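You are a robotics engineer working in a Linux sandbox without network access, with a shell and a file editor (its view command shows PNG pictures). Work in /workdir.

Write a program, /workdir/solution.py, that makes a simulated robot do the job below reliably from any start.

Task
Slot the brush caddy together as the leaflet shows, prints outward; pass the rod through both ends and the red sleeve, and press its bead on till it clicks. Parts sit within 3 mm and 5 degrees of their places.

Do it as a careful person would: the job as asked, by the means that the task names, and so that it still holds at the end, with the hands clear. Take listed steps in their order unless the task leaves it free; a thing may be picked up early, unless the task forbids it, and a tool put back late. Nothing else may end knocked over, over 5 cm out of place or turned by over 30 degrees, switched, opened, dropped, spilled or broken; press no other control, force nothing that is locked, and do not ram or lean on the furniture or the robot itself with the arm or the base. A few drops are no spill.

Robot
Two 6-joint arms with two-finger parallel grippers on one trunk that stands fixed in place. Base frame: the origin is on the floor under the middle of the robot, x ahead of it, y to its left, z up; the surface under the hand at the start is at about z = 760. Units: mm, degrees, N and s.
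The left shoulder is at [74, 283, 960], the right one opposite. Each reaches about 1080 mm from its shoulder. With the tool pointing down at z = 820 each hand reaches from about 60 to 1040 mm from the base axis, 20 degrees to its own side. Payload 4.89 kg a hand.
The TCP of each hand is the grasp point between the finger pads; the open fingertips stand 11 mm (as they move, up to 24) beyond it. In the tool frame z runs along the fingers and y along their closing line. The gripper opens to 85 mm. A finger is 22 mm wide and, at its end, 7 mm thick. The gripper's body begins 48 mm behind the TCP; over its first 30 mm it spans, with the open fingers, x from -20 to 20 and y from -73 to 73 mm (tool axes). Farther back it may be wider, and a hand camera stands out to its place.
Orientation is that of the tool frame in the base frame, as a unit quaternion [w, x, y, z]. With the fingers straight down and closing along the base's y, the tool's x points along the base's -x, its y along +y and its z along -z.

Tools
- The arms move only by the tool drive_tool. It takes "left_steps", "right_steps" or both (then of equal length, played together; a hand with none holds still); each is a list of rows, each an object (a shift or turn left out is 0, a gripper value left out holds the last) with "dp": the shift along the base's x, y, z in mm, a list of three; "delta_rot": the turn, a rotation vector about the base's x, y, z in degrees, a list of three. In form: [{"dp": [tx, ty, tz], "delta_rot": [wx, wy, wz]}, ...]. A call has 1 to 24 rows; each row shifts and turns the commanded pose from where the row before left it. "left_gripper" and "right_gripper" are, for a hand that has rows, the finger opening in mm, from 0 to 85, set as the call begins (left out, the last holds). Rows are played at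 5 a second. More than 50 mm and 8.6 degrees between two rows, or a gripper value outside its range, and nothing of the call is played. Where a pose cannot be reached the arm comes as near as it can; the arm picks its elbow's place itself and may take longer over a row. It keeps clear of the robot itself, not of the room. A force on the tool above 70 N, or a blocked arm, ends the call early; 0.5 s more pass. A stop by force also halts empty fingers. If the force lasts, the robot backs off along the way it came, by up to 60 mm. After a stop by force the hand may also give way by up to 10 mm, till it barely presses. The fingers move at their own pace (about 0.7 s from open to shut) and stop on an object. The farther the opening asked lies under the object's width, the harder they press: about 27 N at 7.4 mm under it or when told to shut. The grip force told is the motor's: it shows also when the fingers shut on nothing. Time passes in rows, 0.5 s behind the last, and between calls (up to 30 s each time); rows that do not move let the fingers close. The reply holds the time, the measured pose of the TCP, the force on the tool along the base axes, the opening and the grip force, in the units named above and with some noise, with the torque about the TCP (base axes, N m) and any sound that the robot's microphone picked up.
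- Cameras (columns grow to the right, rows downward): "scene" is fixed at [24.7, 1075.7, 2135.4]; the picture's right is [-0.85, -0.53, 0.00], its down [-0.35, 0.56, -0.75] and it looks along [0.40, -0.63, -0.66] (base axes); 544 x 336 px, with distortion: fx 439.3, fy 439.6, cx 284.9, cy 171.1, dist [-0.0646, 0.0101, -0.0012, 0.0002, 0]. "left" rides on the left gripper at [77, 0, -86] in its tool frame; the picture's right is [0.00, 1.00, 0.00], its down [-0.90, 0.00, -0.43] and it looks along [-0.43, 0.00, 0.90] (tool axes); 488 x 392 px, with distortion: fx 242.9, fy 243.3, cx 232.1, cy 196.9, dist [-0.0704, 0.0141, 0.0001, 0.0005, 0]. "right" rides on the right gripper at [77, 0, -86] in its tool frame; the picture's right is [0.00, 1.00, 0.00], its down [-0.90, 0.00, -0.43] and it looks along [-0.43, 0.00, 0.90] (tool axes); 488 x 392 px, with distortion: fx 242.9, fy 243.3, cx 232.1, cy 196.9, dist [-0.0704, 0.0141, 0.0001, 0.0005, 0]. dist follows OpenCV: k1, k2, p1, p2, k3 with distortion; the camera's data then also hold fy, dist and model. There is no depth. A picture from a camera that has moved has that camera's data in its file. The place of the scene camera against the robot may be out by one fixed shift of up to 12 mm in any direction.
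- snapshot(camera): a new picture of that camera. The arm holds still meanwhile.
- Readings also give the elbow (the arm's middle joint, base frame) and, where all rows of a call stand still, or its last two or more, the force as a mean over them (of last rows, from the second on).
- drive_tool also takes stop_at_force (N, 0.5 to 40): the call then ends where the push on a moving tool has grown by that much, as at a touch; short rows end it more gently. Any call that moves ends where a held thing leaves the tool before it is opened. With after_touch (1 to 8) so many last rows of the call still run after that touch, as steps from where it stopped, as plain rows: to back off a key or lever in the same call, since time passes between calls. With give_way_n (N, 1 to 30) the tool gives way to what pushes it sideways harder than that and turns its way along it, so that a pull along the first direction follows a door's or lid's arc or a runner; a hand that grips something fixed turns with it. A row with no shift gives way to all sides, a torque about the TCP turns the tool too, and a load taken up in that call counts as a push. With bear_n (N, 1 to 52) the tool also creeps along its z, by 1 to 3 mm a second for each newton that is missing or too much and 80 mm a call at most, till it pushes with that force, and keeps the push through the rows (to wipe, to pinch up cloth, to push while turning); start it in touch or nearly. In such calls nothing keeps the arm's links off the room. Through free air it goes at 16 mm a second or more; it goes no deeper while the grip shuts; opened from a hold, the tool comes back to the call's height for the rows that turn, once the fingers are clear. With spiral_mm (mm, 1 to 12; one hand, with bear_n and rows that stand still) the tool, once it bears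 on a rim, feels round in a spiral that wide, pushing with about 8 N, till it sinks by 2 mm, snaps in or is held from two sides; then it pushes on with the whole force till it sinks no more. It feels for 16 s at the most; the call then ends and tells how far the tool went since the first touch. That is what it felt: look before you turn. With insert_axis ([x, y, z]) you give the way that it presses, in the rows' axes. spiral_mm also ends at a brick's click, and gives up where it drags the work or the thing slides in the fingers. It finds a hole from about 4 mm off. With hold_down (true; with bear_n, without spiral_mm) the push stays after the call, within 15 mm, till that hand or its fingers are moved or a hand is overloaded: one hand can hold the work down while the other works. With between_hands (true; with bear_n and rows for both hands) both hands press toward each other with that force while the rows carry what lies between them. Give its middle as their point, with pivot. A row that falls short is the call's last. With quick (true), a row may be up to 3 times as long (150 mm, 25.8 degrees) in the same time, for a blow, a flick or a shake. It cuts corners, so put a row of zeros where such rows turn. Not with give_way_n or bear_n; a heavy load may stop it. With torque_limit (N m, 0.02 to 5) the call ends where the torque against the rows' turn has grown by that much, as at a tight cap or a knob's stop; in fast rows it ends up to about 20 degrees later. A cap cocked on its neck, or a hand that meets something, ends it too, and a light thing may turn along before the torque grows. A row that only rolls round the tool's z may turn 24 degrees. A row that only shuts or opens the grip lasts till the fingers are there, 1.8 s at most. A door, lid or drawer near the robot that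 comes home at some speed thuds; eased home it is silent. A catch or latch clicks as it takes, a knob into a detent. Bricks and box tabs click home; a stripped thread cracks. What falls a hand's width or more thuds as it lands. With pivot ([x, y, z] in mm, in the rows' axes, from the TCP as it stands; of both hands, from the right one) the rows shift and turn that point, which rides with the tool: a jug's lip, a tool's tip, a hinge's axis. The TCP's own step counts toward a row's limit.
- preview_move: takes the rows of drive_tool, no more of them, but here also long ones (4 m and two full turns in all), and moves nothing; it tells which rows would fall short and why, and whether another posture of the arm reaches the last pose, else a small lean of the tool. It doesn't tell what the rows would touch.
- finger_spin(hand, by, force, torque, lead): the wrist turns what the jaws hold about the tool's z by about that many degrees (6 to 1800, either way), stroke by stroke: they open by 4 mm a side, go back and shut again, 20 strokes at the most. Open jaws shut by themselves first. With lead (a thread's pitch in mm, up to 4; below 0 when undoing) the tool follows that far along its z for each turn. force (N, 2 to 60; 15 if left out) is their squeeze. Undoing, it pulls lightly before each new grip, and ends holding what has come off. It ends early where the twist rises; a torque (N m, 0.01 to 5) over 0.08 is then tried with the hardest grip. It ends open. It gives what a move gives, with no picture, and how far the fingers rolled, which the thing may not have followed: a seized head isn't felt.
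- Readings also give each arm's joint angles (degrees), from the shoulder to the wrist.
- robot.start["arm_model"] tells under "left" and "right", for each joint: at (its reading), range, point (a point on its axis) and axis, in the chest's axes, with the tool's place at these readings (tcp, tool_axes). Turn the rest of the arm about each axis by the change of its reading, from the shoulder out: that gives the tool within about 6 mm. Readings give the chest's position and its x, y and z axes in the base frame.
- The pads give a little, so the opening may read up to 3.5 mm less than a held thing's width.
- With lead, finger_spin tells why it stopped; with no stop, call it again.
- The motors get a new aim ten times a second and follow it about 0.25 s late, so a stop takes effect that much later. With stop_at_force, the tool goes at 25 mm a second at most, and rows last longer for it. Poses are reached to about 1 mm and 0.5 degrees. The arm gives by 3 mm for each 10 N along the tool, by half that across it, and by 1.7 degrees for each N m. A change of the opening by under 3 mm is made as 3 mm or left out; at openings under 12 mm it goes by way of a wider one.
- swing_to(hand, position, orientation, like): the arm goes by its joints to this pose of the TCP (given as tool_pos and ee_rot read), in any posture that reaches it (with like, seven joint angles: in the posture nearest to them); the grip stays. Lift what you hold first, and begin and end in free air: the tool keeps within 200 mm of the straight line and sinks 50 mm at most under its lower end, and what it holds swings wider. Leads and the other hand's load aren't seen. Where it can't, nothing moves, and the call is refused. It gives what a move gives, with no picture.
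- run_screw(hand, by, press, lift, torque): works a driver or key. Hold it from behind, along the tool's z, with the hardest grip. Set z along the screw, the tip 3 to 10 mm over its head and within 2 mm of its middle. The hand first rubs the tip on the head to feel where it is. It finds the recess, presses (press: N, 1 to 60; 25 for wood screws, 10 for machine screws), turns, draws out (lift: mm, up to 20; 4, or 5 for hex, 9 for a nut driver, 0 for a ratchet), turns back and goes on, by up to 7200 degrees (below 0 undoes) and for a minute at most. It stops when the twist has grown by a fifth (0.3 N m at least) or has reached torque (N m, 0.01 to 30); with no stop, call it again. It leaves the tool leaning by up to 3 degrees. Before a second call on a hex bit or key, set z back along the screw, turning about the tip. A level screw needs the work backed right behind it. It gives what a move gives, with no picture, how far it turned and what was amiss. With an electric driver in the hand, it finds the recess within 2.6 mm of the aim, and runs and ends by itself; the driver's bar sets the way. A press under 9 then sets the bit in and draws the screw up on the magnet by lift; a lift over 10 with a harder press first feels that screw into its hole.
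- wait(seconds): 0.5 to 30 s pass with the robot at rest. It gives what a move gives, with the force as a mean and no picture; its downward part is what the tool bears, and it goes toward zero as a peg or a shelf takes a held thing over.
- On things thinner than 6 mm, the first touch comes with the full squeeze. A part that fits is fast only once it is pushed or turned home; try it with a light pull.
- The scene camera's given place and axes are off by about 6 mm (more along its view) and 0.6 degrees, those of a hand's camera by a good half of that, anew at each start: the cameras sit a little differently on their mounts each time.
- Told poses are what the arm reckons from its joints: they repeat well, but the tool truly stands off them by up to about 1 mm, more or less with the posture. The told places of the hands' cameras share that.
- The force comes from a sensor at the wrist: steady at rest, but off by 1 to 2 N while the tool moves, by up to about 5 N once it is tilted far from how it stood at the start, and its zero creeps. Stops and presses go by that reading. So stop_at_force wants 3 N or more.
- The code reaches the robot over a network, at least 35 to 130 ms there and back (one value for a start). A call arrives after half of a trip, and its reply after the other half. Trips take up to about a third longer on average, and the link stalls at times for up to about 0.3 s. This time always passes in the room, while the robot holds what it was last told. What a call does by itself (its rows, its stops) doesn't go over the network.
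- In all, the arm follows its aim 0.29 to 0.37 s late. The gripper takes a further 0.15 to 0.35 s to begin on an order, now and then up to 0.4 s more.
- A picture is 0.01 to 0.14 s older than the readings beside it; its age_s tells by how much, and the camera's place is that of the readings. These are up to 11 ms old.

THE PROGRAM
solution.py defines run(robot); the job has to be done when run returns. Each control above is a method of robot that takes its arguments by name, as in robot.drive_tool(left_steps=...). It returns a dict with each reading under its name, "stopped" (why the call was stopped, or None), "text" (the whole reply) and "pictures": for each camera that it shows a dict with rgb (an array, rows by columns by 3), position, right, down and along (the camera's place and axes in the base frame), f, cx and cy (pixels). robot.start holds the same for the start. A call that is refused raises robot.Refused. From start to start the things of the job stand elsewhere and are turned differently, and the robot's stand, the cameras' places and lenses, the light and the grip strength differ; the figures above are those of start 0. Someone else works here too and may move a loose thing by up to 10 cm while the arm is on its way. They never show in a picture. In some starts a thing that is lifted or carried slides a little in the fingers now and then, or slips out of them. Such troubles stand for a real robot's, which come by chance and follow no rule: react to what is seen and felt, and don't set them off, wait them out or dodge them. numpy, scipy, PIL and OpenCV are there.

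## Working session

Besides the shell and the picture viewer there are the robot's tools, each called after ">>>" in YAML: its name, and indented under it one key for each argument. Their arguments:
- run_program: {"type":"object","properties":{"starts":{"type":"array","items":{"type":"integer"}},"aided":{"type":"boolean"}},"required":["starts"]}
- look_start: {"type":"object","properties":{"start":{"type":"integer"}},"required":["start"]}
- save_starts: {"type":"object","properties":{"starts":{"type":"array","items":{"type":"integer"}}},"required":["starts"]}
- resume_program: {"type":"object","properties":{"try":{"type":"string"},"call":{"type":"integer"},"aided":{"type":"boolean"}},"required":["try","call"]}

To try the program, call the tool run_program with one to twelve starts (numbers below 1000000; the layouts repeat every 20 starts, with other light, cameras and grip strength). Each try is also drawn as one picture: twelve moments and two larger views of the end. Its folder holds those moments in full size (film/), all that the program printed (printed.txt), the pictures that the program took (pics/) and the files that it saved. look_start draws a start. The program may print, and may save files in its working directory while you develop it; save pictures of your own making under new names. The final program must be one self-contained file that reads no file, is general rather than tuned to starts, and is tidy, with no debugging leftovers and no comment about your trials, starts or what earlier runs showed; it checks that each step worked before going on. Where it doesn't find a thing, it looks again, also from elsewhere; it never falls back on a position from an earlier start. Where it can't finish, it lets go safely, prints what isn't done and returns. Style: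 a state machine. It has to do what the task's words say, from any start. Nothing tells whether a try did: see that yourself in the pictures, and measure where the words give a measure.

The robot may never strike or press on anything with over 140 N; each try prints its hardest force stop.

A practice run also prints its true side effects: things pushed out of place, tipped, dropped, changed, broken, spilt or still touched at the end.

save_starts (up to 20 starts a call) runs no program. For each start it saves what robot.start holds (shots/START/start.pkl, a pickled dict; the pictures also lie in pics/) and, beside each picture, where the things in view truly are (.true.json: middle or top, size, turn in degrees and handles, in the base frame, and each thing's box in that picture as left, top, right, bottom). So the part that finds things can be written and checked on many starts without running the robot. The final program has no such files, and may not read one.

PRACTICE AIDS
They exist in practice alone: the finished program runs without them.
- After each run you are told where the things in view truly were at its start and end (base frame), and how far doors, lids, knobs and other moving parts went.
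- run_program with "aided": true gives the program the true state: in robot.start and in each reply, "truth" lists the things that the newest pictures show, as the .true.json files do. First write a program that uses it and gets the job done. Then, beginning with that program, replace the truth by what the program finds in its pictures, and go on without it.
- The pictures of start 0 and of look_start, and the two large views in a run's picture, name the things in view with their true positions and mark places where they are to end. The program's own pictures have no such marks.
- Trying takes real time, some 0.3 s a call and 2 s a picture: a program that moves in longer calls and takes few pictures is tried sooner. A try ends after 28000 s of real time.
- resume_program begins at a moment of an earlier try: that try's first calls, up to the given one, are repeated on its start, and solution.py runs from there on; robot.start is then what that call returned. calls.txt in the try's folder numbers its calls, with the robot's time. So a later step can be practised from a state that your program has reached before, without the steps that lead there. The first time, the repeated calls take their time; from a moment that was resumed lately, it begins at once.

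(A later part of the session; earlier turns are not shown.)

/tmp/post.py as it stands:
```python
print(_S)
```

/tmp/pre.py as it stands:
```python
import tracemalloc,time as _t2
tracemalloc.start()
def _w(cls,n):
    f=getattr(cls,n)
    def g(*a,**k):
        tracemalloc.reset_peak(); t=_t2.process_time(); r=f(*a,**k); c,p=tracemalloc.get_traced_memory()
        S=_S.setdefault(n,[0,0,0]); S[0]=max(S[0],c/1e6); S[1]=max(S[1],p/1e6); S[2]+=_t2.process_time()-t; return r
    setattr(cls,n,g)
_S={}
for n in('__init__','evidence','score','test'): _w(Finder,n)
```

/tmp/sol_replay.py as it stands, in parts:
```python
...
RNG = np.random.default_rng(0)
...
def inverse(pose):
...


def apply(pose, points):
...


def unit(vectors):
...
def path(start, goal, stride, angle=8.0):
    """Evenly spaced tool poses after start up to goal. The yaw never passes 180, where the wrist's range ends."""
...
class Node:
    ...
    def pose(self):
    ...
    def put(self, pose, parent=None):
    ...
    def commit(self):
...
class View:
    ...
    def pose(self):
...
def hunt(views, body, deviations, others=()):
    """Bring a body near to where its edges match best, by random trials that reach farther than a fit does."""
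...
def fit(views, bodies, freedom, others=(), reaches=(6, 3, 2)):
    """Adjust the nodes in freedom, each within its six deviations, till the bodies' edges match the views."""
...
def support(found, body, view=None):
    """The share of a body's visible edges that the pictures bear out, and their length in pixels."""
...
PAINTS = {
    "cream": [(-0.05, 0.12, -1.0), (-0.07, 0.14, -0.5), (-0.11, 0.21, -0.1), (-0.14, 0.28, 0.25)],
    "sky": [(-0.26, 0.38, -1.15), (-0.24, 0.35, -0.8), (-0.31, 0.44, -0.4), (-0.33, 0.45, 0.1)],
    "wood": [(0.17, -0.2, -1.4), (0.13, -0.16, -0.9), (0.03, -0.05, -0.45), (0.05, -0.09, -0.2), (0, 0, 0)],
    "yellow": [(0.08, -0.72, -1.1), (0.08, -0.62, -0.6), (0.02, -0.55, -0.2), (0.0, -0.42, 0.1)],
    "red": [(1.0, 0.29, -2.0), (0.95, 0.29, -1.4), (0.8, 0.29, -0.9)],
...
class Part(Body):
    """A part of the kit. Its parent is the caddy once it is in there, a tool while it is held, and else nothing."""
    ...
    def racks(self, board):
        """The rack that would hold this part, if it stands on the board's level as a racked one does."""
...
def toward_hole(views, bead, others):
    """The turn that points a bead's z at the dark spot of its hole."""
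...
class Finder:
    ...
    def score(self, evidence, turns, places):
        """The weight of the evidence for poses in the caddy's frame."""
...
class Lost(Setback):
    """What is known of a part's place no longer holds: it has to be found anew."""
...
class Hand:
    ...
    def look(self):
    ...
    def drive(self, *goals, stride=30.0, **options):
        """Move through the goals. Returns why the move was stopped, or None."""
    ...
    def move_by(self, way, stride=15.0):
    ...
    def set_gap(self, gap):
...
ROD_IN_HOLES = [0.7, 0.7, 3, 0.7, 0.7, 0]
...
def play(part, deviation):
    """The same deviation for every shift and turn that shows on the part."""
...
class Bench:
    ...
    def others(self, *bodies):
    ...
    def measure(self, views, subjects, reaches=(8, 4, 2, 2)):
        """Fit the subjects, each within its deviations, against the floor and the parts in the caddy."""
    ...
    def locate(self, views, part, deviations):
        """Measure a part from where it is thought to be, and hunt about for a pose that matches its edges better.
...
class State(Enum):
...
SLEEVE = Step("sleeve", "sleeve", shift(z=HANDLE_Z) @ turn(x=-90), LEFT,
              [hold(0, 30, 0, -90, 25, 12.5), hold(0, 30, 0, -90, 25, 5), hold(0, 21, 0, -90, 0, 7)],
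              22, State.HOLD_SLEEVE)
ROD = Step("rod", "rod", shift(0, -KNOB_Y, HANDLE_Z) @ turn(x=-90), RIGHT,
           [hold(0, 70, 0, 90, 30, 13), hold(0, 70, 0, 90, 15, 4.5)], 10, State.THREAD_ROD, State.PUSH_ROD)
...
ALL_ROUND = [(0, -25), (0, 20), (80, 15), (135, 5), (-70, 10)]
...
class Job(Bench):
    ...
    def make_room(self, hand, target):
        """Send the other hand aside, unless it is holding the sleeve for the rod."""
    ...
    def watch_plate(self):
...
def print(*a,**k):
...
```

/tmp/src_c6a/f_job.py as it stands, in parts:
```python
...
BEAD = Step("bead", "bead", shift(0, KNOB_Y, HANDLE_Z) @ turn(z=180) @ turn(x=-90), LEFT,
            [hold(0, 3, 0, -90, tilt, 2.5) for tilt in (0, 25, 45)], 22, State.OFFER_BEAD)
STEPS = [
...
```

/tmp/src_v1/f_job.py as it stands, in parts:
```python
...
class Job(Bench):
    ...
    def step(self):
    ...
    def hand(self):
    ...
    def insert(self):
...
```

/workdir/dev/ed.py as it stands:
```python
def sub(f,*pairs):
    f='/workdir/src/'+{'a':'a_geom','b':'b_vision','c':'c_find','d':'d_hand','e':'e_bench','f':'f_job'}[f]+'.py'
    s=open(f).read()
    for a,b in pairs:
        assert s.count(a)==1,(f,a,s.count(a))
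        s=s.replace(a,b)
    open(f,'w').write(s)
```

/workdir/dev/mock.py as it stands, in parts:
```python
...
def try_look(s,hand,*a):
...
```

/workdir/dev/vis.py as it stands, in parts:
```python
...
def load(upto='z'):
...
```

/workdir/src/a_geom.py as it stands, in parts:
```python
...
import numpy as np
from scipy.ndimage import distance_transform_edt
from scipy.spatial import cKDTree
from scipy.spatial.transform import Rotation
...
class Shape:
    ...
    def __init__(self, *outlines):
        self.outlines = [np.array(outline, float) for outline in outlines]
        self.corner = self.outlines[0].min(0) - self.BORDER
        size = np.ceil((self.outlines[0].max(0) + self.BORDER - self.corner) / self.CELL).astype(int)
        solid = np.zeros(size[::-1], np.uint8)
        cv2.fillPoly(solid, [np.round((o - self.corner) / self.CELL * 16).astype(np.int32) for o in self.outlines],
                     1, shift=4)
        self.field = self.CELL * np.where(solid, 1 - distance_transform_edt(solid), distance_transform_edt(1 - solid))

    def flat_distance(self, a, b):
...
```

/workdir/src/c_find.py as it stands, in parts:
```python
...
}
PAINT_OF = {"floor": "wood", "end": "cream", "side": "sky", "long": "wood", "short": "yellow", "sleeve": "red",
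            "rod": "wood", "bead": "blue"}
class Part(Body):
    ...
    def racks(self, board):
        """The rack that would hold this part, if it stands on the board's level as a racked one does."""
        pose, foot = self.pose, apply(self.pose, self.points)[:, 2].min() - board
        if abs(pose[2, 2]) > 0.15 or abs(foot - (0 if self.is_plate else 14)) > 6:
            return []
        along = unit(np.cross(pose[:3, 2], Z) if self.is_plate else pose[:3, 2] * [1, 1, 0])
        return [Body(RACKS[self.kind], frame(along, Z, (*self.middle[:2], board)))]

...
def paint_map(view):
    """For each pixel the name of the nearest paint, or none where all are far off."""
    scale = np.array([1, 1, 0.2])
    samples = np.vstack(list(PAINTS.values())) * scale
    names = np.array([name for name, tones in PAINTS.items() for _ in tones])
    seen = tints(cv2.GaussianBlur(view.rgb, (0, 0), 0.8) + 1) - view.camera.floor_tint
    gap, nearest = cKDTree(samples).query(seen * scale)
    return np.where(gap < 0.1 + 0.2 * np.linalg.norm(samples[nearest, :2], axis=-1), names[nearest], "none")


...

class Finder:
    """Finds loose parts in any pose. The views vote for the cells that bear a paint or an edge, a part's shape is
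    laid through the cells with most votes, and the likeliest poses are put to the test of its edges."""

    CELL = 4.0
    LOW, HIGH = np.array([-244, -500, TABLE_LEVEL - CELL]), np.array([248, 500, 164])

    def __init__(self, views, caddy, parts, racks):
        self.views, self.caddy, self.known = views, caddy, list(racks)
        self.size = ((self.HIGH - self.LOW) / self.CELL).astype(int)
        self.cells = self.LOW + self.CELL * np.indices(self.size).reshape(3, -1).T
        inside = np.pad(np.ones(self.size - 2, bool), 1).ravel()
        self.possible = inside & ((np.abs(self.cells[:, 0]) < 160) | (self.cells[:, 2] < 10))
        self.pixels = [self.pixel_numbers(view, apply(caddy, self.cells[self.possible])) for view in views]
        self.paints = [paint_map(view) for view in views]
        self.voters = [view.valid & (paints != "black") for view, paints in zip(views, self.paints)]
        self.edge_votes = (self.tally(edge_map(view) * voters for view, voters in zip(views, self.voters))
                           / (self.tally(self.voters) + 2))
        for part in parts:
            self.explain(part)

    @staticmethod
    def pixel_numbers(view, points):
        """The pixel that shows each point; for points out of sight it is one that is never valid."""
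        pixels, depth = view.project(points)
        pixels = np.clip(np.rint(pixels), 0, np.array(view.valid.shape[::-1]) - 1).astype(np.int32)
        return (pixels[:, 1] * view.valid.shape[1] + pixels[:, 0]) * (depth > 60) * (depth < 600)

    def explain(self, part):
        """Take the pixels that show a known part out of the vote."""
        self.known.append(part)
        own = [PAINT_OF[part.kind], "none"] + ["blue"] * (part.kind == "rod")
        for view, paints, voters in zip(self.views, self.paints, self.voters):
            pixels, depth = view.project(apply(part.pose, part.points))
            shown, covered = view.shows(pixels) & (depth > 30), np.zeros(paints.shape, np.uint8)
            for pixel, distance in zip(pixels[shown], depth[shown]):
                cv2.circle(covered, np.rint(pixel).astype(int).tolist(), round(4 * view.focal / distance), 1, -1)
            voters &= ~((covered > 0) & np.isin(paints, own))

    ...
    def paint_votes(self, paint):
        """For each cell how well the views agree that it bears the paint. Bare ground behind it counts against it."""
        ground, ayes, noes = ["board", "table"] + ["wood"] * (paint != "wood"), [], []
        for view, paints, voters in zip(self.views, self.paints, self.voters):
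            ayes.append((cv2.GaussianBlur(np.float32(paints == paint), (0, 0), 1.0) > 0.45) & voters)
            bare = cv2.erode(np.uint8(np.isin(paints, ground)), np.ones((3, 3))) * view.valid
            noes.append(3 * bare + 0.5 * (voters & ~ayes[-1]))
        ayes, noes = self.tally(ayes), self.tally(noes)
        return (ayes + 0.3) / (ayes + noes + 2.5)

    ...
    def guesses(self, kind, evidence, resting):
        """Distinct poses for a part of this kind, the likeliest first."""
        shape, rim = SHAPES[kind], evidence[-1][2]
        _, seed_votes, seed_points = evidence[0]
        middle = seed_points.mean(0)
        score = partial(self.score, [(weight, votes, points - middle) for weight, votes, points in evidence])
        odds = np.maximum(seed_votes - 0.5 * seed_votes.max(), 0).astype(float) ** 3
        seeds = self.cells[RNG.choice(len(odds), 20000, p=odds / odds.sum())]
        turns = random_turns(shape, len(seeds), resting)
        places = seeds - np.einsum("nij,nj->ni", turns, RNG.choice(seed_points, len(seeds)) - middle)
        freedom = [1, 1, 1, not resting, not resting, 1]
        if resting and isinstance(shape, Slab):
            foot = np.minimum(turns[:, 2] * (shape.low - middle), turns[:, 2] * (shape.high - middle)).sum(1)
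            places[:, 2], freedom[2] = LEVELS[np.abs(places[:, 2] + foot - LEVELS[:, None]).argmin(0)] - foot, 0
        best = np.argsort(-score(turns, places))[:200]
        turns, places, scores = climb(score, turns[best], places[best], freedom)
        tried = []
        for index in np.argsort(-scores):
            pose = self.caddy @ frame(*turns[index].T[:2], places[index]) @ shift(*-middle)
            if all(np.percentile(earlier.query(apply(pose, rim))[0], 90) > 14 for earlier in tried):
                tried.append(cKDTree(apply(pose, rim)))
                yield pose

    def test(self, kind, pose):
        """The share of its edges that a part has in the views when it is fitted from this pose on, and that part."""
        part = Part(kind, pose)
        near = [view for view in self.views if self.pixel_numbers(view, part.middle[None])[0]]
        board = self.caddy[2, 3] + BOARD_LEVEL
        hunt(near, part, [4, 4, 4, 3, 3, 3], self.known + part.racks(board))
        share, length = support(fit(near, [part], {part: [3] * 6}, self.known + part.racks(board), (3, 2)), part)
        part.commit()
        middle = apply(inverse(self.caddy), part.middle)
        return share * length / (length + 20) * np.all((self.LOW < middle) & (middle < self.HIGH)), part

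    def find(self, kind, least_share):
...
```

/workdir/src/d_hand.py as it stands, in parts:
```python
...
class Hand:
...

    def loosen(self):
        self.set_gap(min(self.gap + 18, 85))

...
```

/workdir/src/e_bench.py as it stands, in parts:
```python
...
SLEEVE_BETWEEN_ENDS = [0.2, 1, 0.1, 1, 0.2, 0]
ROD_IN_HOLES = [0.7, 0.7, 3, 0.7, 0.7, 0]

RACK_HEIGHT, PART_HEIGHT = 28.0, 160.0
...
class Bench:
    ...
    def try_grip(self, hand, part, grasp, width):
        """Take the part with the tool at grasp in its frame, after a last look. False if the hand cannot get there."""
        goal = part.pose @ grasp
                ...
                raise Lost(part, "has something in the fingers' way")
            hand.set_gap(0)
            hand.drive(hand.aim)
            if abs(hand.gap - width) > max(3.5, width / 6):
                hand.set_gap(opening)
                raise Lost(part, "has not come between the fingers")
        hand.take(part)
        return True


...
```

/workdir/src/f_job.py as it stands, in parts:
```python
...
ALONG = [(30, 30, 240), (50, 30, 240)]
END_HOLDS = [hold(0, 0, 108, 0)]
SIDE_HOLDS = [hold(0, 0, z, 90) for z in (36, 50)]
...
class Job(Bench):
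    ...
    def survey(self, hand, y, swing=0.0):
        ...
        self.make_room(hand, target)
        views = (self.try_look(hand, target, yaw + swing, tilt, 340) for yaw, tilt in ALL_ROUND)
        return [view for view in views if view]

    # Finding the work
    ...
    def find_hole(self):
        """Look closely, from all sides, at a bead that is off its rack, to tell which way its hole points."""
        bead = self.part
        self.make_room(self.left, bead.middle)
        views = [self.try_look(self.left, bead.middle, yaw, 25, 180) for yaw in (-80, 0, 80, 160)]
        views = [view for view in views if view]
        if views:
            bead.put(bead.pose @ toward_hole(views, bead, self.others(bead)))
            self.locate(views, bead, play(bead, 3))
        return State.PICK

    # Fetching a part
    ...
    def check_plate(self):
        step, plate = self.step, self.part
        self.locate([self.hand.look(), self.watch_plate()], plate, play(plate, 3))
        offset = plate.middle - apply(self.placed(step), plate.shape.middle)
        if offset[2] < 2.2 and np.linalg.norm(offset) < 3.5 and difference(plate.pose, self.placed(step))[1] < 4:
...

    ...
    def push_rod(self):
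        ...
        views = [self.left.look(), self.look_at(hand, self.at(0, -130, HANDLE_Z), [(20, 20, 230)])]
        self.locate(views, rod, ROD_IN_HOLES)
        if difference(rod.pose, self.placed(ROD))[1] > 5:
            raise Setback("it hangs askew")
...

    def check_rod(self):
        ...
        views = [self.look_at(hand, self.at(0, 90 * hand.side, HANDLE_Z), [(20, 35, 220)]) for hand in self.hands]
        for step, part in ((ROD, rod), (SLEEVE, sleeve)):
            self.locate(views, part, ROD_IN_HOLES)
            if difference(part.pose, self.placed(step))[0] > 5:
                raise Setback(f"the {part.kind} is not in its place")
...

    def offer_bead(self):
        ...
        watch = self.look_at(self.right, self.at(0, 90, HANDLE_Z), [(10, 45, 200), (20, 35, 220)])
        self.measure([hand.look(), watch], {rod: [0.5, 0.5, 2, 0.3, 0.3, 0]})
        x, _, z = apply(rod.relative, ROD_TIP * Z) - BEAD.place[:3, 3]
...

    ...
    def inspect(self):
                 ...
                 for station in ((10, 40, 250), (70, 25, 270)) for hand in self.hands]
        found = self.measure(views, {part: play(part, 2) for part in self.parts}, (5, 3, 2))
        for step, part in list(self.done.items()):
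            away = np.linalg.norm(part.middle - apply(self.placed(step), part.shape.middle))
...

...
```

```bash
cd /workdir && cat > /tmp/e1.py <<'E'
from ed import sub
sub('a',('from scipy.ndimage import distance_transform_edt\n',''),
('''        self.field = self.CELL * np.where(solid, 1 - distance_transform_edt(solid), distance_transform_edt(1 - solid))
''','''        inner, outer = (cv2.distanceTransform(mask, cv2.DIST_L2, cv2.DIST_MASK_PRECISE) for mask in (solid, 1 - solid))
        self.field = self.CELL * np.where(solid, 1 - inner, outer)
'''))
sub('c',
('''PAINT_OF = {''','''PAINT_NAMES = ["none", *PAINTS]
PAINT_OF = {'''),
('''    """For each pixel the name of the nearest paint, or none where all are far off."""''','''    """For each pixel the number of the nearest paint, or that of none where all are far off."""'''),
('''    names = np.array([name for name, tones in PAINTS.items() for _ in tones])
''','''    numbers = np.uint8([PAINT_NAMES.index(name) for name, tones in PAINTS.items() for _ in tones])
'''),
('''    return np.where(gap < 0.1 + 0.2 * np.linalg.norm(samples[nearest, :2], axis=-1), names[nearest], "none")
''','''    return numbers[nearest] * (gap < 0.1 + 0.2 * np.linalg.norm(samples[nearest, :2], axis=-1))


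def painted(paints, *names):
    return np.isin(paints, [PAINT_NAMES.index(name) for name in names])
'''),
('''        self.cells = self.LOW + self.CELL * np.indices(self.size).reshape(3, -1).T
        inside = np.pad(np.ones(self.size - 2, bool), 1).ravel()
        self.possible = inside & ((np.abs(self.cells[:, 0]) < 160) | (self.cells[:, 2] < 10))
        self.pixels = [self.pixel_numbers(view, apply(caddy, self.cells[self.possible])) for view in views]
''','''        x, _, z = np.ix_(*(low + self.CELL * np.arange(count) for low, count in zip(self.LOW, self.size)))
        self.possible = (np.pad(np.ones(self.size - 2, bool), 1) & ((np.abs(x) < 160) | (z < 10))).ravel()
        batches = [apply(caddy, self.places(cells)) for cells in np.array_split(np.flatnonzero(self.possible), 20)]
        self.pixels = [np.concatenate([self.pixel_numbers(view, points) for points in batches]) for view in views]
'''),
('''view.valid & (paints != "black") for''','''view.valid & ~painted(paints, "black") for'''),
('''    @staticmethod
    def pixel_numbers''','''    def places(self, cells):
        return self.LOW + self.CELL * np.column_stack(np.unravel_index(cells, self.size))

    @staticmethod
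    def pixel_numbers'''),
('''np.isin(paints, own))''','''painted(paints, *own))'''),
('''np.float32(paints == paint)''','''np.float32(painted(paints, paint))'''),
('''np.uint8(np.isin(paints, ground))''','''np.uint8(painted(paints, *ground))'''),
('''seeds = self.cells[RNG.choice(len(odds), 20000, p=odds / odds.sum())]''','''seeds = self.places(RNG.choice(len(odds), 20000, p=odds / odds.sum()))'''),
('''best = np.argsort(-score(turns, places))[:200]''','''best = np.argsort(-np.concatenate(list(map(score, np.split(turns, 10), np.split(places, 10)))))[:200]'''),
('''        if abs(pose[2, 2]) > 0.15 or abs(foot''','''        if abs(pose[2, 2]) > (0.4 if self.kind == "bead" else 0.15) or abs(foot'''),
('''        part = Part(kind, pose)
        near = [view for view in self.views if self.pixel_numbers(view, part.middle[None])[0]]
        board = self.caddy[2, 3] + BOARD_LEVEL
        hunt(near, part, [4, 4, 4, 3, 3, 3], self.known + part.racks(board))
        share, length = support(fit(near, [part], {part: [3] * 6}, self.known + part.racks(board), (3, 2)), part)
        part.commit()
        middle = apply(inverse(self.caddy), part.middle)
        return share * length / (length + 20) * np.all((self.LOW < middle) & (middle < self.HIGH)), part
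''','''        part = Part(kind, pose)
        near = [view for view in self.views if self.pixel_numbers(view, part.middle[None])[0]]
        share = fit_loose(near, part, self.known, self.caddy[2, 3] + BOARD_LEVEL)
        middle = apply(inverse(self.caddy), part.middle)
        return share * np.all((self.LOW < middle) & (middle < self.HIGH)), part
'''),
('''class Finder:''','''def fit_loose(views, part, others, board):
    """Fit a part from a rough pose on, behind the rack that it may stand in. Returns the share of edges borne out."""
    hunt(views, part, [4, 4, 4, 3, 3, 3], others + part.racks(board))
    share, length = support(fit(views, [part], {part: [3] * 6}, others + part.racks(board), (3, 2)), part)
    part.commit()
    return share * length / (length + 20)


class Finder:'''))
sub('e',
('''            hand.set_gap(0)
            hand.drive(hand.aim)
            if abs(hand.gap - width) > max(3.5, width / 6):
                hand.set_gap(opening)
                raise Lost(part, "has not come between the fingers")
''','''            if not hand.shut_on(width):
                hand.move_by(1.5 * unit(out))
                if not hand.shut_on(width):
                    raise Lost(part, "has not come between the fingers")
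'''),
('''ROD_IN_HOLES = [0.7, 0.7, 3, 0.7, 0.7, 0]
''','''ROD_IN_ONE_END = [0.7, 0.7, 3, 0.7, 0.7, 0]
ROD_IN_BOTH_ENDS = [0.4, 0.4, 2, 0.2, 0.2, 0]
'''))
sub('d',('''    def loosen(self):''','''    def shut_on(self, width):
        """Shut the fingers. If what they meet is not of that width, open them again and return False."""
        opening = self.gap
        self.set_gap(0)
        self.drive(self.aim)
        if abs(self.gap - width) <= max(3.5, width / 6):
            return True
        self.set_gap(min(opening, 85))
        return False

    def loosen(self):'''))
sub('f',
('''        bead = self.part
        self.make_room(self.left, bead.middle)
        views = [self.try_look(self.left, bead.middle, yaw, 25, 180) for yaw in (-80, 0, 80, 160)]
        views = [view for view in views if view]
        if views:
            bead.put(bead.pose @ toward_hole(views, bead, self.others(bead)))
            self.locate(views, bead, play(bead, 3))
        return State.PICK
''','''        bead, others = self.part, self.others(self.part)
        self.make_room(self.left, bead.middle)
        views = list(filter(None, (self.try_look(self.left, bead.middle, yaw, 25, 180) for yaw in (-80, 0, 80, 160))))
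        if views:
            trials = [Part("bead", bead.pose @ way) for way in (np.eye(4), toward_hole(views, bead, others))]
            bead.put(max(trials, key=lambda trial: fit_loose(views, trial, others, self.board_top)).pose)
            self.locate(views, bead, play(bead, 3))
        return State.PICK
'''),
('''        views = (self.try_look(hand, target, yaw + swing, tilt, 340) for yaw, tilt in ALL_ROUND)
        return [view for view in views if view]
''','''        return list(filter(None, (self.try_look(hand, target, yaw + swing, tilt, 340) for yaw, tilt in ALL_ROUND)))
'''),
('''        self.locate([self.hand.look(), self.watch_plate()], plate, play(plate, 3))
''','''        views = [self.hand.look(), self.watch_plate()]
        if step.kind == "short":
            views += filter(None, [self.try_look(self.hand, plate.middle, *FROM_ABOVE)])
        self.locate(views, plate, play(plate, 3))
'''),
('''END_HOLDS =''','''FROM_ABOVE = (80, -5, 240)
END_HOLDS ='''),
('''        self.locate(views, rod, ROD_IN_HOLES)
''','''        self.locate(views, rod, ROD_IN_ONE_END)
'''),
('''        for step, part in ((ROD, rod), (SLEEVE, sleeve)):
            self.locate(views, part, ROD_IN_HOLES)
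''','''        for step, part, deviations in ((ROD, rod, ROD_IN_BOTH_ENDS), (SLEEVE, sleeve, play(sleeve, 1))):
            self.locate(views, part, deviations)
'''),
('''{rod: [0.5, 0.5, 2, 0.3, 0.3, 0]}''','''{rod: ROD_IN_BOTH_ENDS}'''),
('''        found = self.measure(views, {part: play(part, 2) for part in self.parts}, (5, 3, 2))
''','''        freedom = {part: ROD_IN_BOTH_ENDS if part.kind == "rod" else play(part, 2) for part in self.parts}
        found = self.measure(views, freedom, (5, 3, 2))
'''))
E
PYTHONPATH=dev python /tmp/e1.py;  OMP_NUM_THREADS=1 python dev/replay.py 023_start35 stop=2 pre=/tmp/pre.py post=/tmp/post.py | tail -15; OMP_NUM_THREADS=1 python -c "
import sys,resource; sys.path.insert(0,'dev'); import vis; print(resource.getrusage(0).ru_maxrss/1024); vis.load('z'); print(resource.getrusage(0).ru_maxrss/1024)";  OMP_NUM_THREADS=1 python dev/mock.py 520 -80 | grep -A30 "left short divider" | head -50
```

```text
   F end 0.74 [ 80.1 204.9  67.5] y [-0.  0.  1.] z [-1.  0. -0.]
   F end 0.80 [ 20.1 204.7  67.2] y [-0. -0.  1.] z [-1. -0. -0.]
   F side 0.64 0.61 0.53 0.50 0.52 0.45 0.45 0.47 0.61 [ 104.1 -259.7   19.8] y [-0.  0.  1.] z [-1.  0. -0.]
   F side 0.69 0.70 0.57 0.53 0.60 0.50 0.51 0.50 0.74 [  54.2 -259.9   20. ] y [ 0. -0.  1.] z [-1.  0.  0.]
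   F short 0.74 0.85 [ 70.3 340.3  16.5] y [0. 0. 1.] z [ 1.  0. -0.]
   F short 0.76 0.84 [ 15.2 340.3  16.3] y [ 0.01 -0.    1.  ] z [ 1.    0.   -0.01]
   F short 0.73 0.80 [-39.9 339.8  16.1] y [0.01 0.   1.  ] z [ 1.   -0.   -0.01]
   F sleeve 0.81 [ -48.2 -260.1   12.2] y [0.04 0.   1.  ] z [-0.  1. -0.]
   F rod 0.82 [-100.6 -255.7   14.6] y [-0.13 -0.    0.99] z [-0.  1.  0.]
   F bead 0.84 [-55.1 201.6  13. ] y [ 0.51 -0.04 -0.86] z [-0.   -1.    0.04]
   F long 0.81 0.63 [   4.7 -259.7   20.7] y [-0. -0.  1.] z [-1.  0. -0.]
[pick] left end #91 t=120 cpu=67
   L #97 end d[ 0.1 -0.1 -0.1] r[-0.2  0.1 -0.1] 0.96  (M2 0.97/297)
END #97 t=159 cpu=68
{'__init__': [162.995404, 214.38375, 2.8535245390000004], 'evidence': [176.726097, 224.072821, 1.675820019999997], 'score': [205.973986, 220.720114, 11.06243528600003], 'test': [176.752496, 223.185784, 24.32533284199998]}
42.90625
167.26953125
pick           left short divider   calls 136 cpu 1.0
     no view right (60, 30, 230) -11
     no view right (40, 30, 230) -22
     no view right (90, 30, 230) 14
line_up_plate  left short divider   calls 142 cpu 2.6
insert_plate   left short divider   calls 146 cpu 0.0
     no view right (60, 30, 230) -14
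     no view right (40, 30, 230) -22
     no view right (90, 30, 230) 10
check_plate    left short divider   calls 150 cpu 0.7
     grip left 6.0 [ -0.   0.   0. -90.] [ 15. 362.  46.]
pick           middle short divider calls 158 cpu 1.6
line_up_plate  middle short divider calls 163 cpu 2.7
insert_plate   middle short divider calls 167 cpu 0.0
     no view right (60, 30, 230) 18
     no view right (40, 30, 230) -9
     no view right (90, 30, 230) 7
     no view right (110, 30, 230) 15
check_plate    middle short divider calls 170 cpu 0.3
     grip left 6.0 [-38.   0.   0. -90.] [ 70. 369.  51.]
pick           right short divider  calls 178 cpu 1.8
     no view right (60, 30, 230) -11
     no view right (40, 30, 230) -22
     no view right (90, 30, 230) 14
line_up_plate  right short divider  calls 183 cpu 3.1
insert_plate   right short divider  calls 187 cpu 0.0
     no view right (60, 30, 230) -14
     no view right (40, 30, 230) -22
     no view right (90, 30, 230) 10
check_plate    right short divider  calls 190 cpu 0.3
     grip left 22 [-25.  -0.   0. -90.] [ -48. -225.   23.]
pick           sleeve               calls 199 cpu 1.4
hold_sleeve    sleeve               calls 205 cpu 2.0
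     grip right 10 [30.  0. -0. 90.] [-101. -285.   24.]
pick           rod                  calls 212 cpu 0.3
thread_rod     rod                  calls 219 cpu 0.1
push_rod       rod                  calls 229 cpu 0.8
check_rod      rod                  calls 233 cpu 0.6
     grip left 22 [  0.   0.  -0. -90.] [-55. 205.  34.]
pick           bead                 calls 241 cpu 0.4
```

```bash
cd /workdir && sed -i 's/hold(0, 3, 0, -90, tilt, 2.5)/hold(0, 3, 0, -90, tilt, 2.2)/' src/f_job.py && python dev/build.py dev
```

```text
1922 lines
```

>>> run_program:
  starts: [31,34,26,40,37,29]

```text
start 31: the program ran to its end; ended at 836 s after 481 calls; force stops 0; side effects: none; picture: runs/024_start31/film.png
truly, at the start (base frame, mm): berry end panel middle [550.0, 225.0, 878.0], turned -90.0 degrees; berry end panel middle [490.0, 225.0, 878.0], turned -90.0 degrees; long divider middle [475.0, -240.0, 833.0], turned -90.0 degrees; flower side panel middle [575.0, -240.0, 832.0], turned -90.0 degrees; flower side panel middle [525.0, -240.0, 832.0], turned -90.0 degrees; short divider middle [540.0, 360.0, 828.0], turned -90.0 degrees; short divider middle [485.0, 360.0, 828.0], turned -90.0 degrees; short divider middle [430.0, 360.0, 828.0], turned -90.0 degrees; handle sleeve middle [422.0, -240.0, 825.0], turned 5.0 degrees; handle rod middle [369.0, -236.0, 827.0], turned 180.0 degrees; drying box door middle [801.0, -226.0, 887.0], turned to 0.0 degrees (shut 0.0, open 110.0); wax tin middle [750.0, 245.0, 770.0], turned -90.0 degrees; mixing cup middle [732.0, 358.0, 795.0], turned -90.0 degrees; felt block middle [725.0, 155.0, 774.0], turned -55.0 degrees; leaflet middle [930.0, -265.0, 1133.0], turned -90.0 degrees; paint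 cup middle [720.0, 450.0, 790.0], turned -90.0 degrees
truly, at the end (base frame, mm): berry end panel middle [470.0, -65.0, 879.0], turned 0.0 degrees; berry end panel middle [469.0, 105.0, 879.0], turned -180.0 degrees; long divider middle [470.0, 20.0, 834.0], turned -90.0 degrees; flower side panel middle [515.0, 20.0, 844.0], turned 90.0 degrees; flower side panel middle [425.0, 20.0, 844.0], turned -90.0 degrees; short divider middle [470.0, -22.0, 840.0], turned 0.0 degrees; short divider middle [470.0, 20.0, 840.0], turned 0.0 degrees; short divider middle [470.0, 62.0, 840.0], turned 1.0 degrees; handle sleeve middle [469.0, 21.0, 938.0], turned -180.0 degrees; handle rod middle [469.0, 14.0, 939.0], turned -180.0 degrees; handle bead middle [469.0, 119.0, 939.0], turned 180.0 degrees; drying box door middle [801.0, -226.0, 887.0], turned to 0.0 degrees (shut 0.0, open 110.0); caddy floor middle [470.0, 20.0, 806.0], turned -90.0 degrees; mixing cup middle [732.0, 358.0, 795.0], turned -90.0 degrees; caddy work board middle [470.0, 20.0, 793.0], turned -90.0 degrees; paint cup middle [720.0, 450.0, 790.0], turned -90.0 degrees
truly, parts that move: drying box door turns from 0 (shut) to 110 (open) degrees: 0 at the start, 0 to 0 on the way, 0 at the end; drying box knob turns from -35 (shut) to 35 (open) degrees: -35 at the start, -35 to -35 on the way, -35 at the end
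The caddy is together.
END #481 t=836 cpu=161

start 34: the program ran to its end; ended at 800 s after 468 calls; force stops 0; side effects: none; picture: runs/024_start34/film.png
truly, at the start (base frame, mm): berry end panel middle [500.0, 225.0, 878.0], turned -90.0 degrees; berry end panel middle [440.0, 225.0, 878.0], turned -90.0 degrees; long divider middle [425.0, -240.0, 833.0], turned -90.0 degrees; flower side panel middle [525.0, -240.0, 832.0], turned -90.0 degrees; flower side panel middle [475.0, -240.0, 832.0], turned -90.0 degrees; short divider middle [490.0, 360.0, 828.0], turned -90.0 degrees; short divider middle [435.0, 360.0, 828.0], turned -90.0 degrees; short divider middle [380.0, 360.0, 828.0], turned -90.0 degrees; handle sleeve middle [372.0, -240.0, 825.0], turned 5.0 degrees; handle rod middle [319.0, -236.0, 827.0], turned 180.0 degrees; handle bead middle [365.0, 222.0, 825.0], turned 91.0 degrees; drying box door middle [751.0, -226.0, 887.0], turned to 0.0 degrees (shut 0.0, open 110.0); leaflet middle [875.0, -264.0, 1133.0], turned -91.0 degrees; mixing cup middle [682.0, 358.0, 795.0], turned -90.0 degrees; drying box knob middle [744.0, -404.0, 840.0], turned to -35.0 degrees (shut -35.0, open 35.0); wax tin middle [700.0, 245.0, 770.0], turned -90.0 degrees
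truly, at the end (base frame, mm): berry end panel middle [420.0, -65.0, 879.0], turned 0.0 degrees; berry end panel middle [420.0, 105.0, 879.0], turned -180.0 degrees; long divider middle [420.0, 20.0, 834.0], turned -90.0 degrees; flower side panel middle [465.0, 20.0, 844.0], turned 90.0 degrees; flower side panel middle [375.0, 20.0, 844.0], turned -90.0 degrees; short divider middle [420.0, -22.0, 840.0], turned 0.0 degrees; short divider middle [420.0, 20.0, 840.0], turned 0.0 degrees; short divider middle [420.0, 62.0, 840.0], turned 0.0 degrees; handle sleeve middle [420.0, 21.0, 938.0], turned -176.0 degrees; handle rod middle [420.0, 14.0, 939.0], turned -180.0 degrees; handle bead middle [420.0, 119.0, 939.0], turned 178.0 degrees; drying box door middle [751.0, -226.0, 887.0], turned to 0.0 degrees (shut 0.0, open 110.0); caddy floor middle [420.0, 20.0, 806.0], turned -90.0 degrees; mixing cup middle [682.0, 358.0, 795.0], turned -90.0 degrees; caddy work board middle [420.0, 20.0, 793.0], turned -90.0 degrees; paint cup middle [670.0, 450.0, 790.0], turned -90.0 degrees
truly, parts that move: drying box door turns from 0 (shut) to 110 (open) degrees: 0 at the start, 0 to 0 on the way, 0 at the end; drying box knob turns from -35 (shut) to 35 (open) degrees: -35 at the start, -35 to -35 on the way, -35 at the end
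The caddy is together.
END #468 t=800 cpu=127

start 26: the program ran to its end; ended at 785 s after 481 calls; force stops 0; side effects: none; picture: runs/024_start26/film.png
truly, at the start (base frame, mm): berry end panel middle [650.0, 125.0, 878.0], turned -90.0 degrees; berry end panel middle [590.0, 125.0, 878.0], turned -90.0 degrees; long divider middle [575.0, -340.0, 833.0], turned -90.0 degrees; flower side panel middle [675.0, -340.0, 832.0], turned -90.0 degrees; flower side panel middle [625.0, -340.0, 832.0], turned -90.0 degrees; short divider middle [640.0, 260.0, 828.0], turned -90.0 degrees; short divider middle [585.0, 260.0, 828.0], turned -90.0 degrees; short divider middle [530.0, 260.0, 828.0], turned -90.0 degrees; handle sleeve middle [522.0, -340.0, 825.0], turned 5.0 degrees; handle rod middle [469.0, -336.0, 827.0], turned 180.0 degrees; handle bead middle [515.0, 122.0, 825.0], turned 91.0 degrees; drying box door middle [901.0, -326.0, 887.0], turned to 0.0 degrees (shut 0.0, open 110.0); caddy floor middle [570.0, -80.0, 806.0], turned -90.0 degrees; caddy work board middle [570.0, -80.0, 793.0], turned -90.0 degrees; leaflet middle [1030.0, -365.0, 1133.0], turned -90.0 degrees
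truly, at the end (base frame, mm): berry end panel middle [570.0, -165.0, 879.0], turned 0.0 degrees; berry end panel middle [570.0, 4.0, 879.0], turned 180.0 degrees; long divider middle [570.0, -80.0, 834.0], turned -90.0 degrees; flower side panel middle [615.0, -80.0, 844.0], turned 90.0 degrees; flower side panel middle [525.0, -80.0, 844.0], turned -90.0 degrees; short divider middle [570.0, -122.0, 840.0], turned 0.0 degrees; short divider middle [570.0, -81.0, 840.0], turned 0.0 degrees; short divider middle [570.0, -39.0, 840.0], turned 0.0 degrees; handle sleeve middle [570.0, -81.0, 938.0], turned 174.0 degrees; handle rod middle [570.0, -86.0, 939.0], turned -180.0 degrees; handle bead middle [570.0, 19.0, 939.0], turned 178.0 degrees; caddy floor middle [570.0, -80.0, 806.0], turned -90.0 degrees; drying box door middle [901.0, -326.0, 887.0], turned to 0.0 degrees (shut 0.0, open 110.0); mixing cup middle [832.0, 258.0, 795.0], turned -90.0 degrees; caddy work board middle [570.0, -80.0, 793.0], turned -90.0 degrees; paint cup middle [820.0, 350.0, 790.0], turned -90.0 degrees
truly, parts that move: drying box door turns from 0 (shut) to 110 (open) degrees: 0 at the start, 0 to 0 on the way, 0 at the end; drying box knob turns from -35 (shut) to 35 (open) degrees: -35 at the start, -35 to -35 on the way, -35 at the end
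The caddy is together.
END #481 t=785 cpu=149

start 40: the program ran to its end; ended at 789 s after 483 calls; force stops 0; side effects: none; picture: runs/024_start40/film.png
truly, at the start (base frame, mm): berry end panel middle [700.0, 225.0, 878.0], turned -90.0 degrees; berry end panel middle [640.0, 225.0, 878.0], turned -90.0 degrees; long divider middle [625.0, -240.0, 833.0], turned -90.0 degrees; flower side panel middle [725.0, -240.0, 832.0], turned -90.0 degrees; flower side panel middle [675.0, -240.0, 832.0], turned -90.0 degrees; short divider middle [690.0, 360.0, 828.0], turned -90.0 degrees; short divider middle [635.0, 360.0, 828.0], turned -90.0 degrees; short divider middle [580.0, 360.0, 828.0], turned -90.0 degrees; handle sleeve middle [572.0, -240.0, 825.0], turned 5.0 degrees; handle rod middle [519.0, -236.0, 827.0], turned 180.0 degrees; handle bead middle [565.0, 222.0, 825.0], turned 91.0 degrees; caddy floor middle [620.0, 20.0, 806.0], turned -90.0 degrees; caddy work board middle [620.0, 20.0, 793.0], turned -90.0 degrees; mixing cup middle [882.0, 358.0, 795.0], turned -90.0 degrees; drying box door middle [951.0, -226.0, 887.0], turned to 0.0 degrees (shut 0.0, open 110.0); paint cup middle [870.0, 450.0, 790.0], turned -90.0 degrees
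truly, at the end (base frame, mm): berry end panel middle [620.0, -64.0, 879.0], turned 0.0 degrees; berry end panel middle [620.0, 105.0, 879.0], turned -180.0 degrees; long divider middle [620.0, 20.0, 834.0], turned -90.0 degrees; flower side panel middle [665.0, 20.0, 844.0], turned 90.0 degrees; flower side panel middle [575.0, 20.0, 844.0], turned -90.0 degrees; short divider middle [620.0, -22.0, 840.0], turned 0.0 degrees; short divider middle [620.0, 20.0, 840.0], turned 0.0 degrees; short divider middle [620.0, 62.0, 840.0], turned 0.0 degrees; handle sleeve middle [620.0, 21.0, 938.0], turned 168.0 degrees; handle rod middle [620.0, 15.0, 939.0], turned -180.0 degrees; handle bead middle [619.0, 120.0, 939.0], turned 179.0 degrees; drying box door middle [951.0, -226.0, 887.0], turned to 0.0 degrees (shut 0.0, open 110.0); caddy floor middle [620.0, 20.0, 806.0], turned -90.0 degrees; mixing cup middle [882.0, 358.0, 795.0], turned -90.0 degrees; caddy work board middle [620.0, 20.0, 793.0], turned -90.0 degrees; paint cup middle [870.0, 450.0, 790.0], turned -90.0 degrees
truly, parts that move: drying box door turns from 0 (shut) to 110 (open) degrees: 0 at the start, 0 to 0 on the way, 0 at the end; drying box knob turns from -35 (shut) to 35 (open) degrees: -35 at the start, -35 to -35 on the way, -35 at the end
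The caddy is together.
END #483 t=789 cpu=133

start 37: the program ran to its end; ended at 800 s after 470 calls; force stops 0; side effects: none; picture: runs/024_start37/film.png
truly, at the start (base frame, mm): berry end panel middle [700.0, 75.0, 878.0], turned -90.0 degrees; berry end panel middle [640.0, 75.0, 878.0], turned -90.0 degrees; long divider middle [625.0, -390.0, 833.0], turned -90.0 degrees; flower side panel middle [725.0, -390.0, 832.0], turned -90.0 degrees; flower side panel middle [675.0, -390.0, 832.0], turned -90.0 degrees; short divider middle [690.0, 210.0, 828.0], turned -90.0 degrees; short divider middle [635.0, 210.0, 828.0], turned -90.0 degrees; short divider middle [580.0, 210.0, 828.0], turned -90.0 degrees; handle sleeve middle [572.0, -390.0, 825.0], turned 5.0 degrees; handle rod middle [519.0, -386.0, 827.0], turned -180.0 degrees; handle bead middle [565.0, 72.0, 825.0], turned 91.0 degrees; caddy floor middle [620.0, -130.0, 806.0], turned -90.0 degrees; caddy work board middle [620.0, -130.0, 793.0], turned -90.0 degrees
truly, at the end (base frame, mm): berry end panel middle [620.0, -215.0, 879.0], turned 0.0 degrees; berry end panel middle [620.0, -45.0, 879.0], turned 180.0 degrees; long divider middle [620.0, -130.0, 834.0], turned -90.0 degrees; flower side panel middle [665.0, -130.0, 844.0], turned 90.0 degrees; flower side panel middle [575.0, -130.0, 844.0], turned -90.0 degrees; short divider middle [621.0, -172.0, 840.0], turned 0.0 degrees; short divider middle [620.0, -130.0, 840.0], turned 0.0 degrees; short divider middle [621.0, -88.0, 840.0], turned 0.0 degrees; handle sleeve middle [620.0, -129.0, 938.0], turned 119.0 degrees; handle rod middle [620.0, -136.0, 939.0], turned -180.0 degrees; handle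 bead middle [620.0, -31.0, 939.0], turned 178.0 degrees; drying box door middle [951.0, -376.0, 887.0], turned to 0.0 degrees (shut 0.0, open 110.0); caddy floor middle [620.0, -130.0, 806.0], turned -90.0 degrees; mixing cup middle [882.0, 208.0, 795.0], turned -90.0 degrees; caddy work board middle [620.0, -130.0, 793.0], turned -90.0 degrees; paint cup middle [870.0, 300.0, 790.0], turned -90.0 degrees
truly, parts that move: drying box door turns from 0 (shut) to 110 (open) degrees: 0 at the start, 0 to 0 on the way, 0 at the end; drying box knob turns from -35 (shut) to 35 (open) degrees: -35 at the start, -35 to -35 on the way, -35 at the end
The caddy is together.
END #470 t=800 cpu=126

start 29: the program ran to its end; ended at 804 s after 480 calls; force stops 0; side effects: none; picture: runs/024_start29/film.png
truly, at the start (base frame, mm): berry end panel middle [500.0, 225.0, 878.0], turned -90.0 degrees; berry end panel middle [440.0, 225.0, 878.0], turned -90.0 degrees; long divider middle [425.0, -240.0, 833.0], turned -90.0 degrees; flower side panel middle [525.0, -240.0, 832.0], turned -90.0 degrees; flower side panel middle [475.0, -240.0, 832.0], turned -90.0 degrees; short divider middle [490.0, 360.0, 828.0], turned -90.0 degrees; short divider middle [435.0, 360.0, 828.0], turned -90.0 degrees; short divider middle [380.0, 360.0, 828.0], turned -90.0 degrees; handle sleeve middle [372.0, -240.0, 825.0], turned 5.0 degrees; handle rod middle [319.0, -236.0, 827.0], turned 180.0 degrees; handle bead middle [365.0, 222.0, 825.0], turned 91.0 degrees; drying box door middle [751.0, -226.0, 887.0], turned to 0.0 degrees (shut 0.0, open 110.0); leaflet middle [880.0, -265.0, 1133.0], turned -90.0 degrees; drying box knob middle [744.0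, -404.0, 840.0], turned to -35.0 degrees (shut -35.0, open 35.0); caddy floor middle [420.0, 20.0, 806.0], turned -90.0 degrees; felt block middle [675.0, 155.0, 774.0], turned -55.0 degrees
truly, at the end (base frame, mm): berry end panel middle [420.0, -65.0, 879.0], turned 0.0 degrees; berry end panel middle [420.0, 105.0, 879.0], turned -180.0 degrees; long divider middle [420.0, 20.0, 834.0], turned -90.0 degrees; flower side panel middle [465.0, 20.0, 844.0], turned 90.0 degrees; flower side panel middle [375.0, 20.0, 844.0], turned -90.0 degrees; short divider middle [420.0, -22.0, 840.0], turned 0.0 degrees; short divider middle [420.0, 20.0, 840.0], turned 0.0 degrees; short divider middle [420.0, 62.0, 840.0], turned 0.0 degrees; handle sleeve middle [421.0, 21.0, 938.0], turned -7.0 degrees; handle rod middle [421.0, 15.0, 939.0], turned 180.0 degrees; handle bead middle [421.0, 120.0, 939.0], turned 0.0 degrees; drying box door middle [751.0, -226.0, 887.0], turned to 0.0 degrees (shut 0.0, open 110.0); caddy floor middle [420.0, 20.0, 806.0], turned -90.0 degrees; mixing cup middle [682.0, 358.0, 795.0], turned -90.0 degrees; caddy work board middle [420.0, 20.0, 793.0], turned -90.0 degrees; paint cup middle [670.0, 450.0, 790.0], turned -90.0 degrees
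truly, parts that move: drying box door turns from 0 (shut) to 110 (open) degrees: 0 at the start, 0 to 0 on the way, 0 at the end; drying box knob turns from -35 (shut) to 35 (open) degrees: -35 at the start, -35 to -35 on the way, -35 at the end
The caddy is together.
END #480 t=804 cpu=140
```

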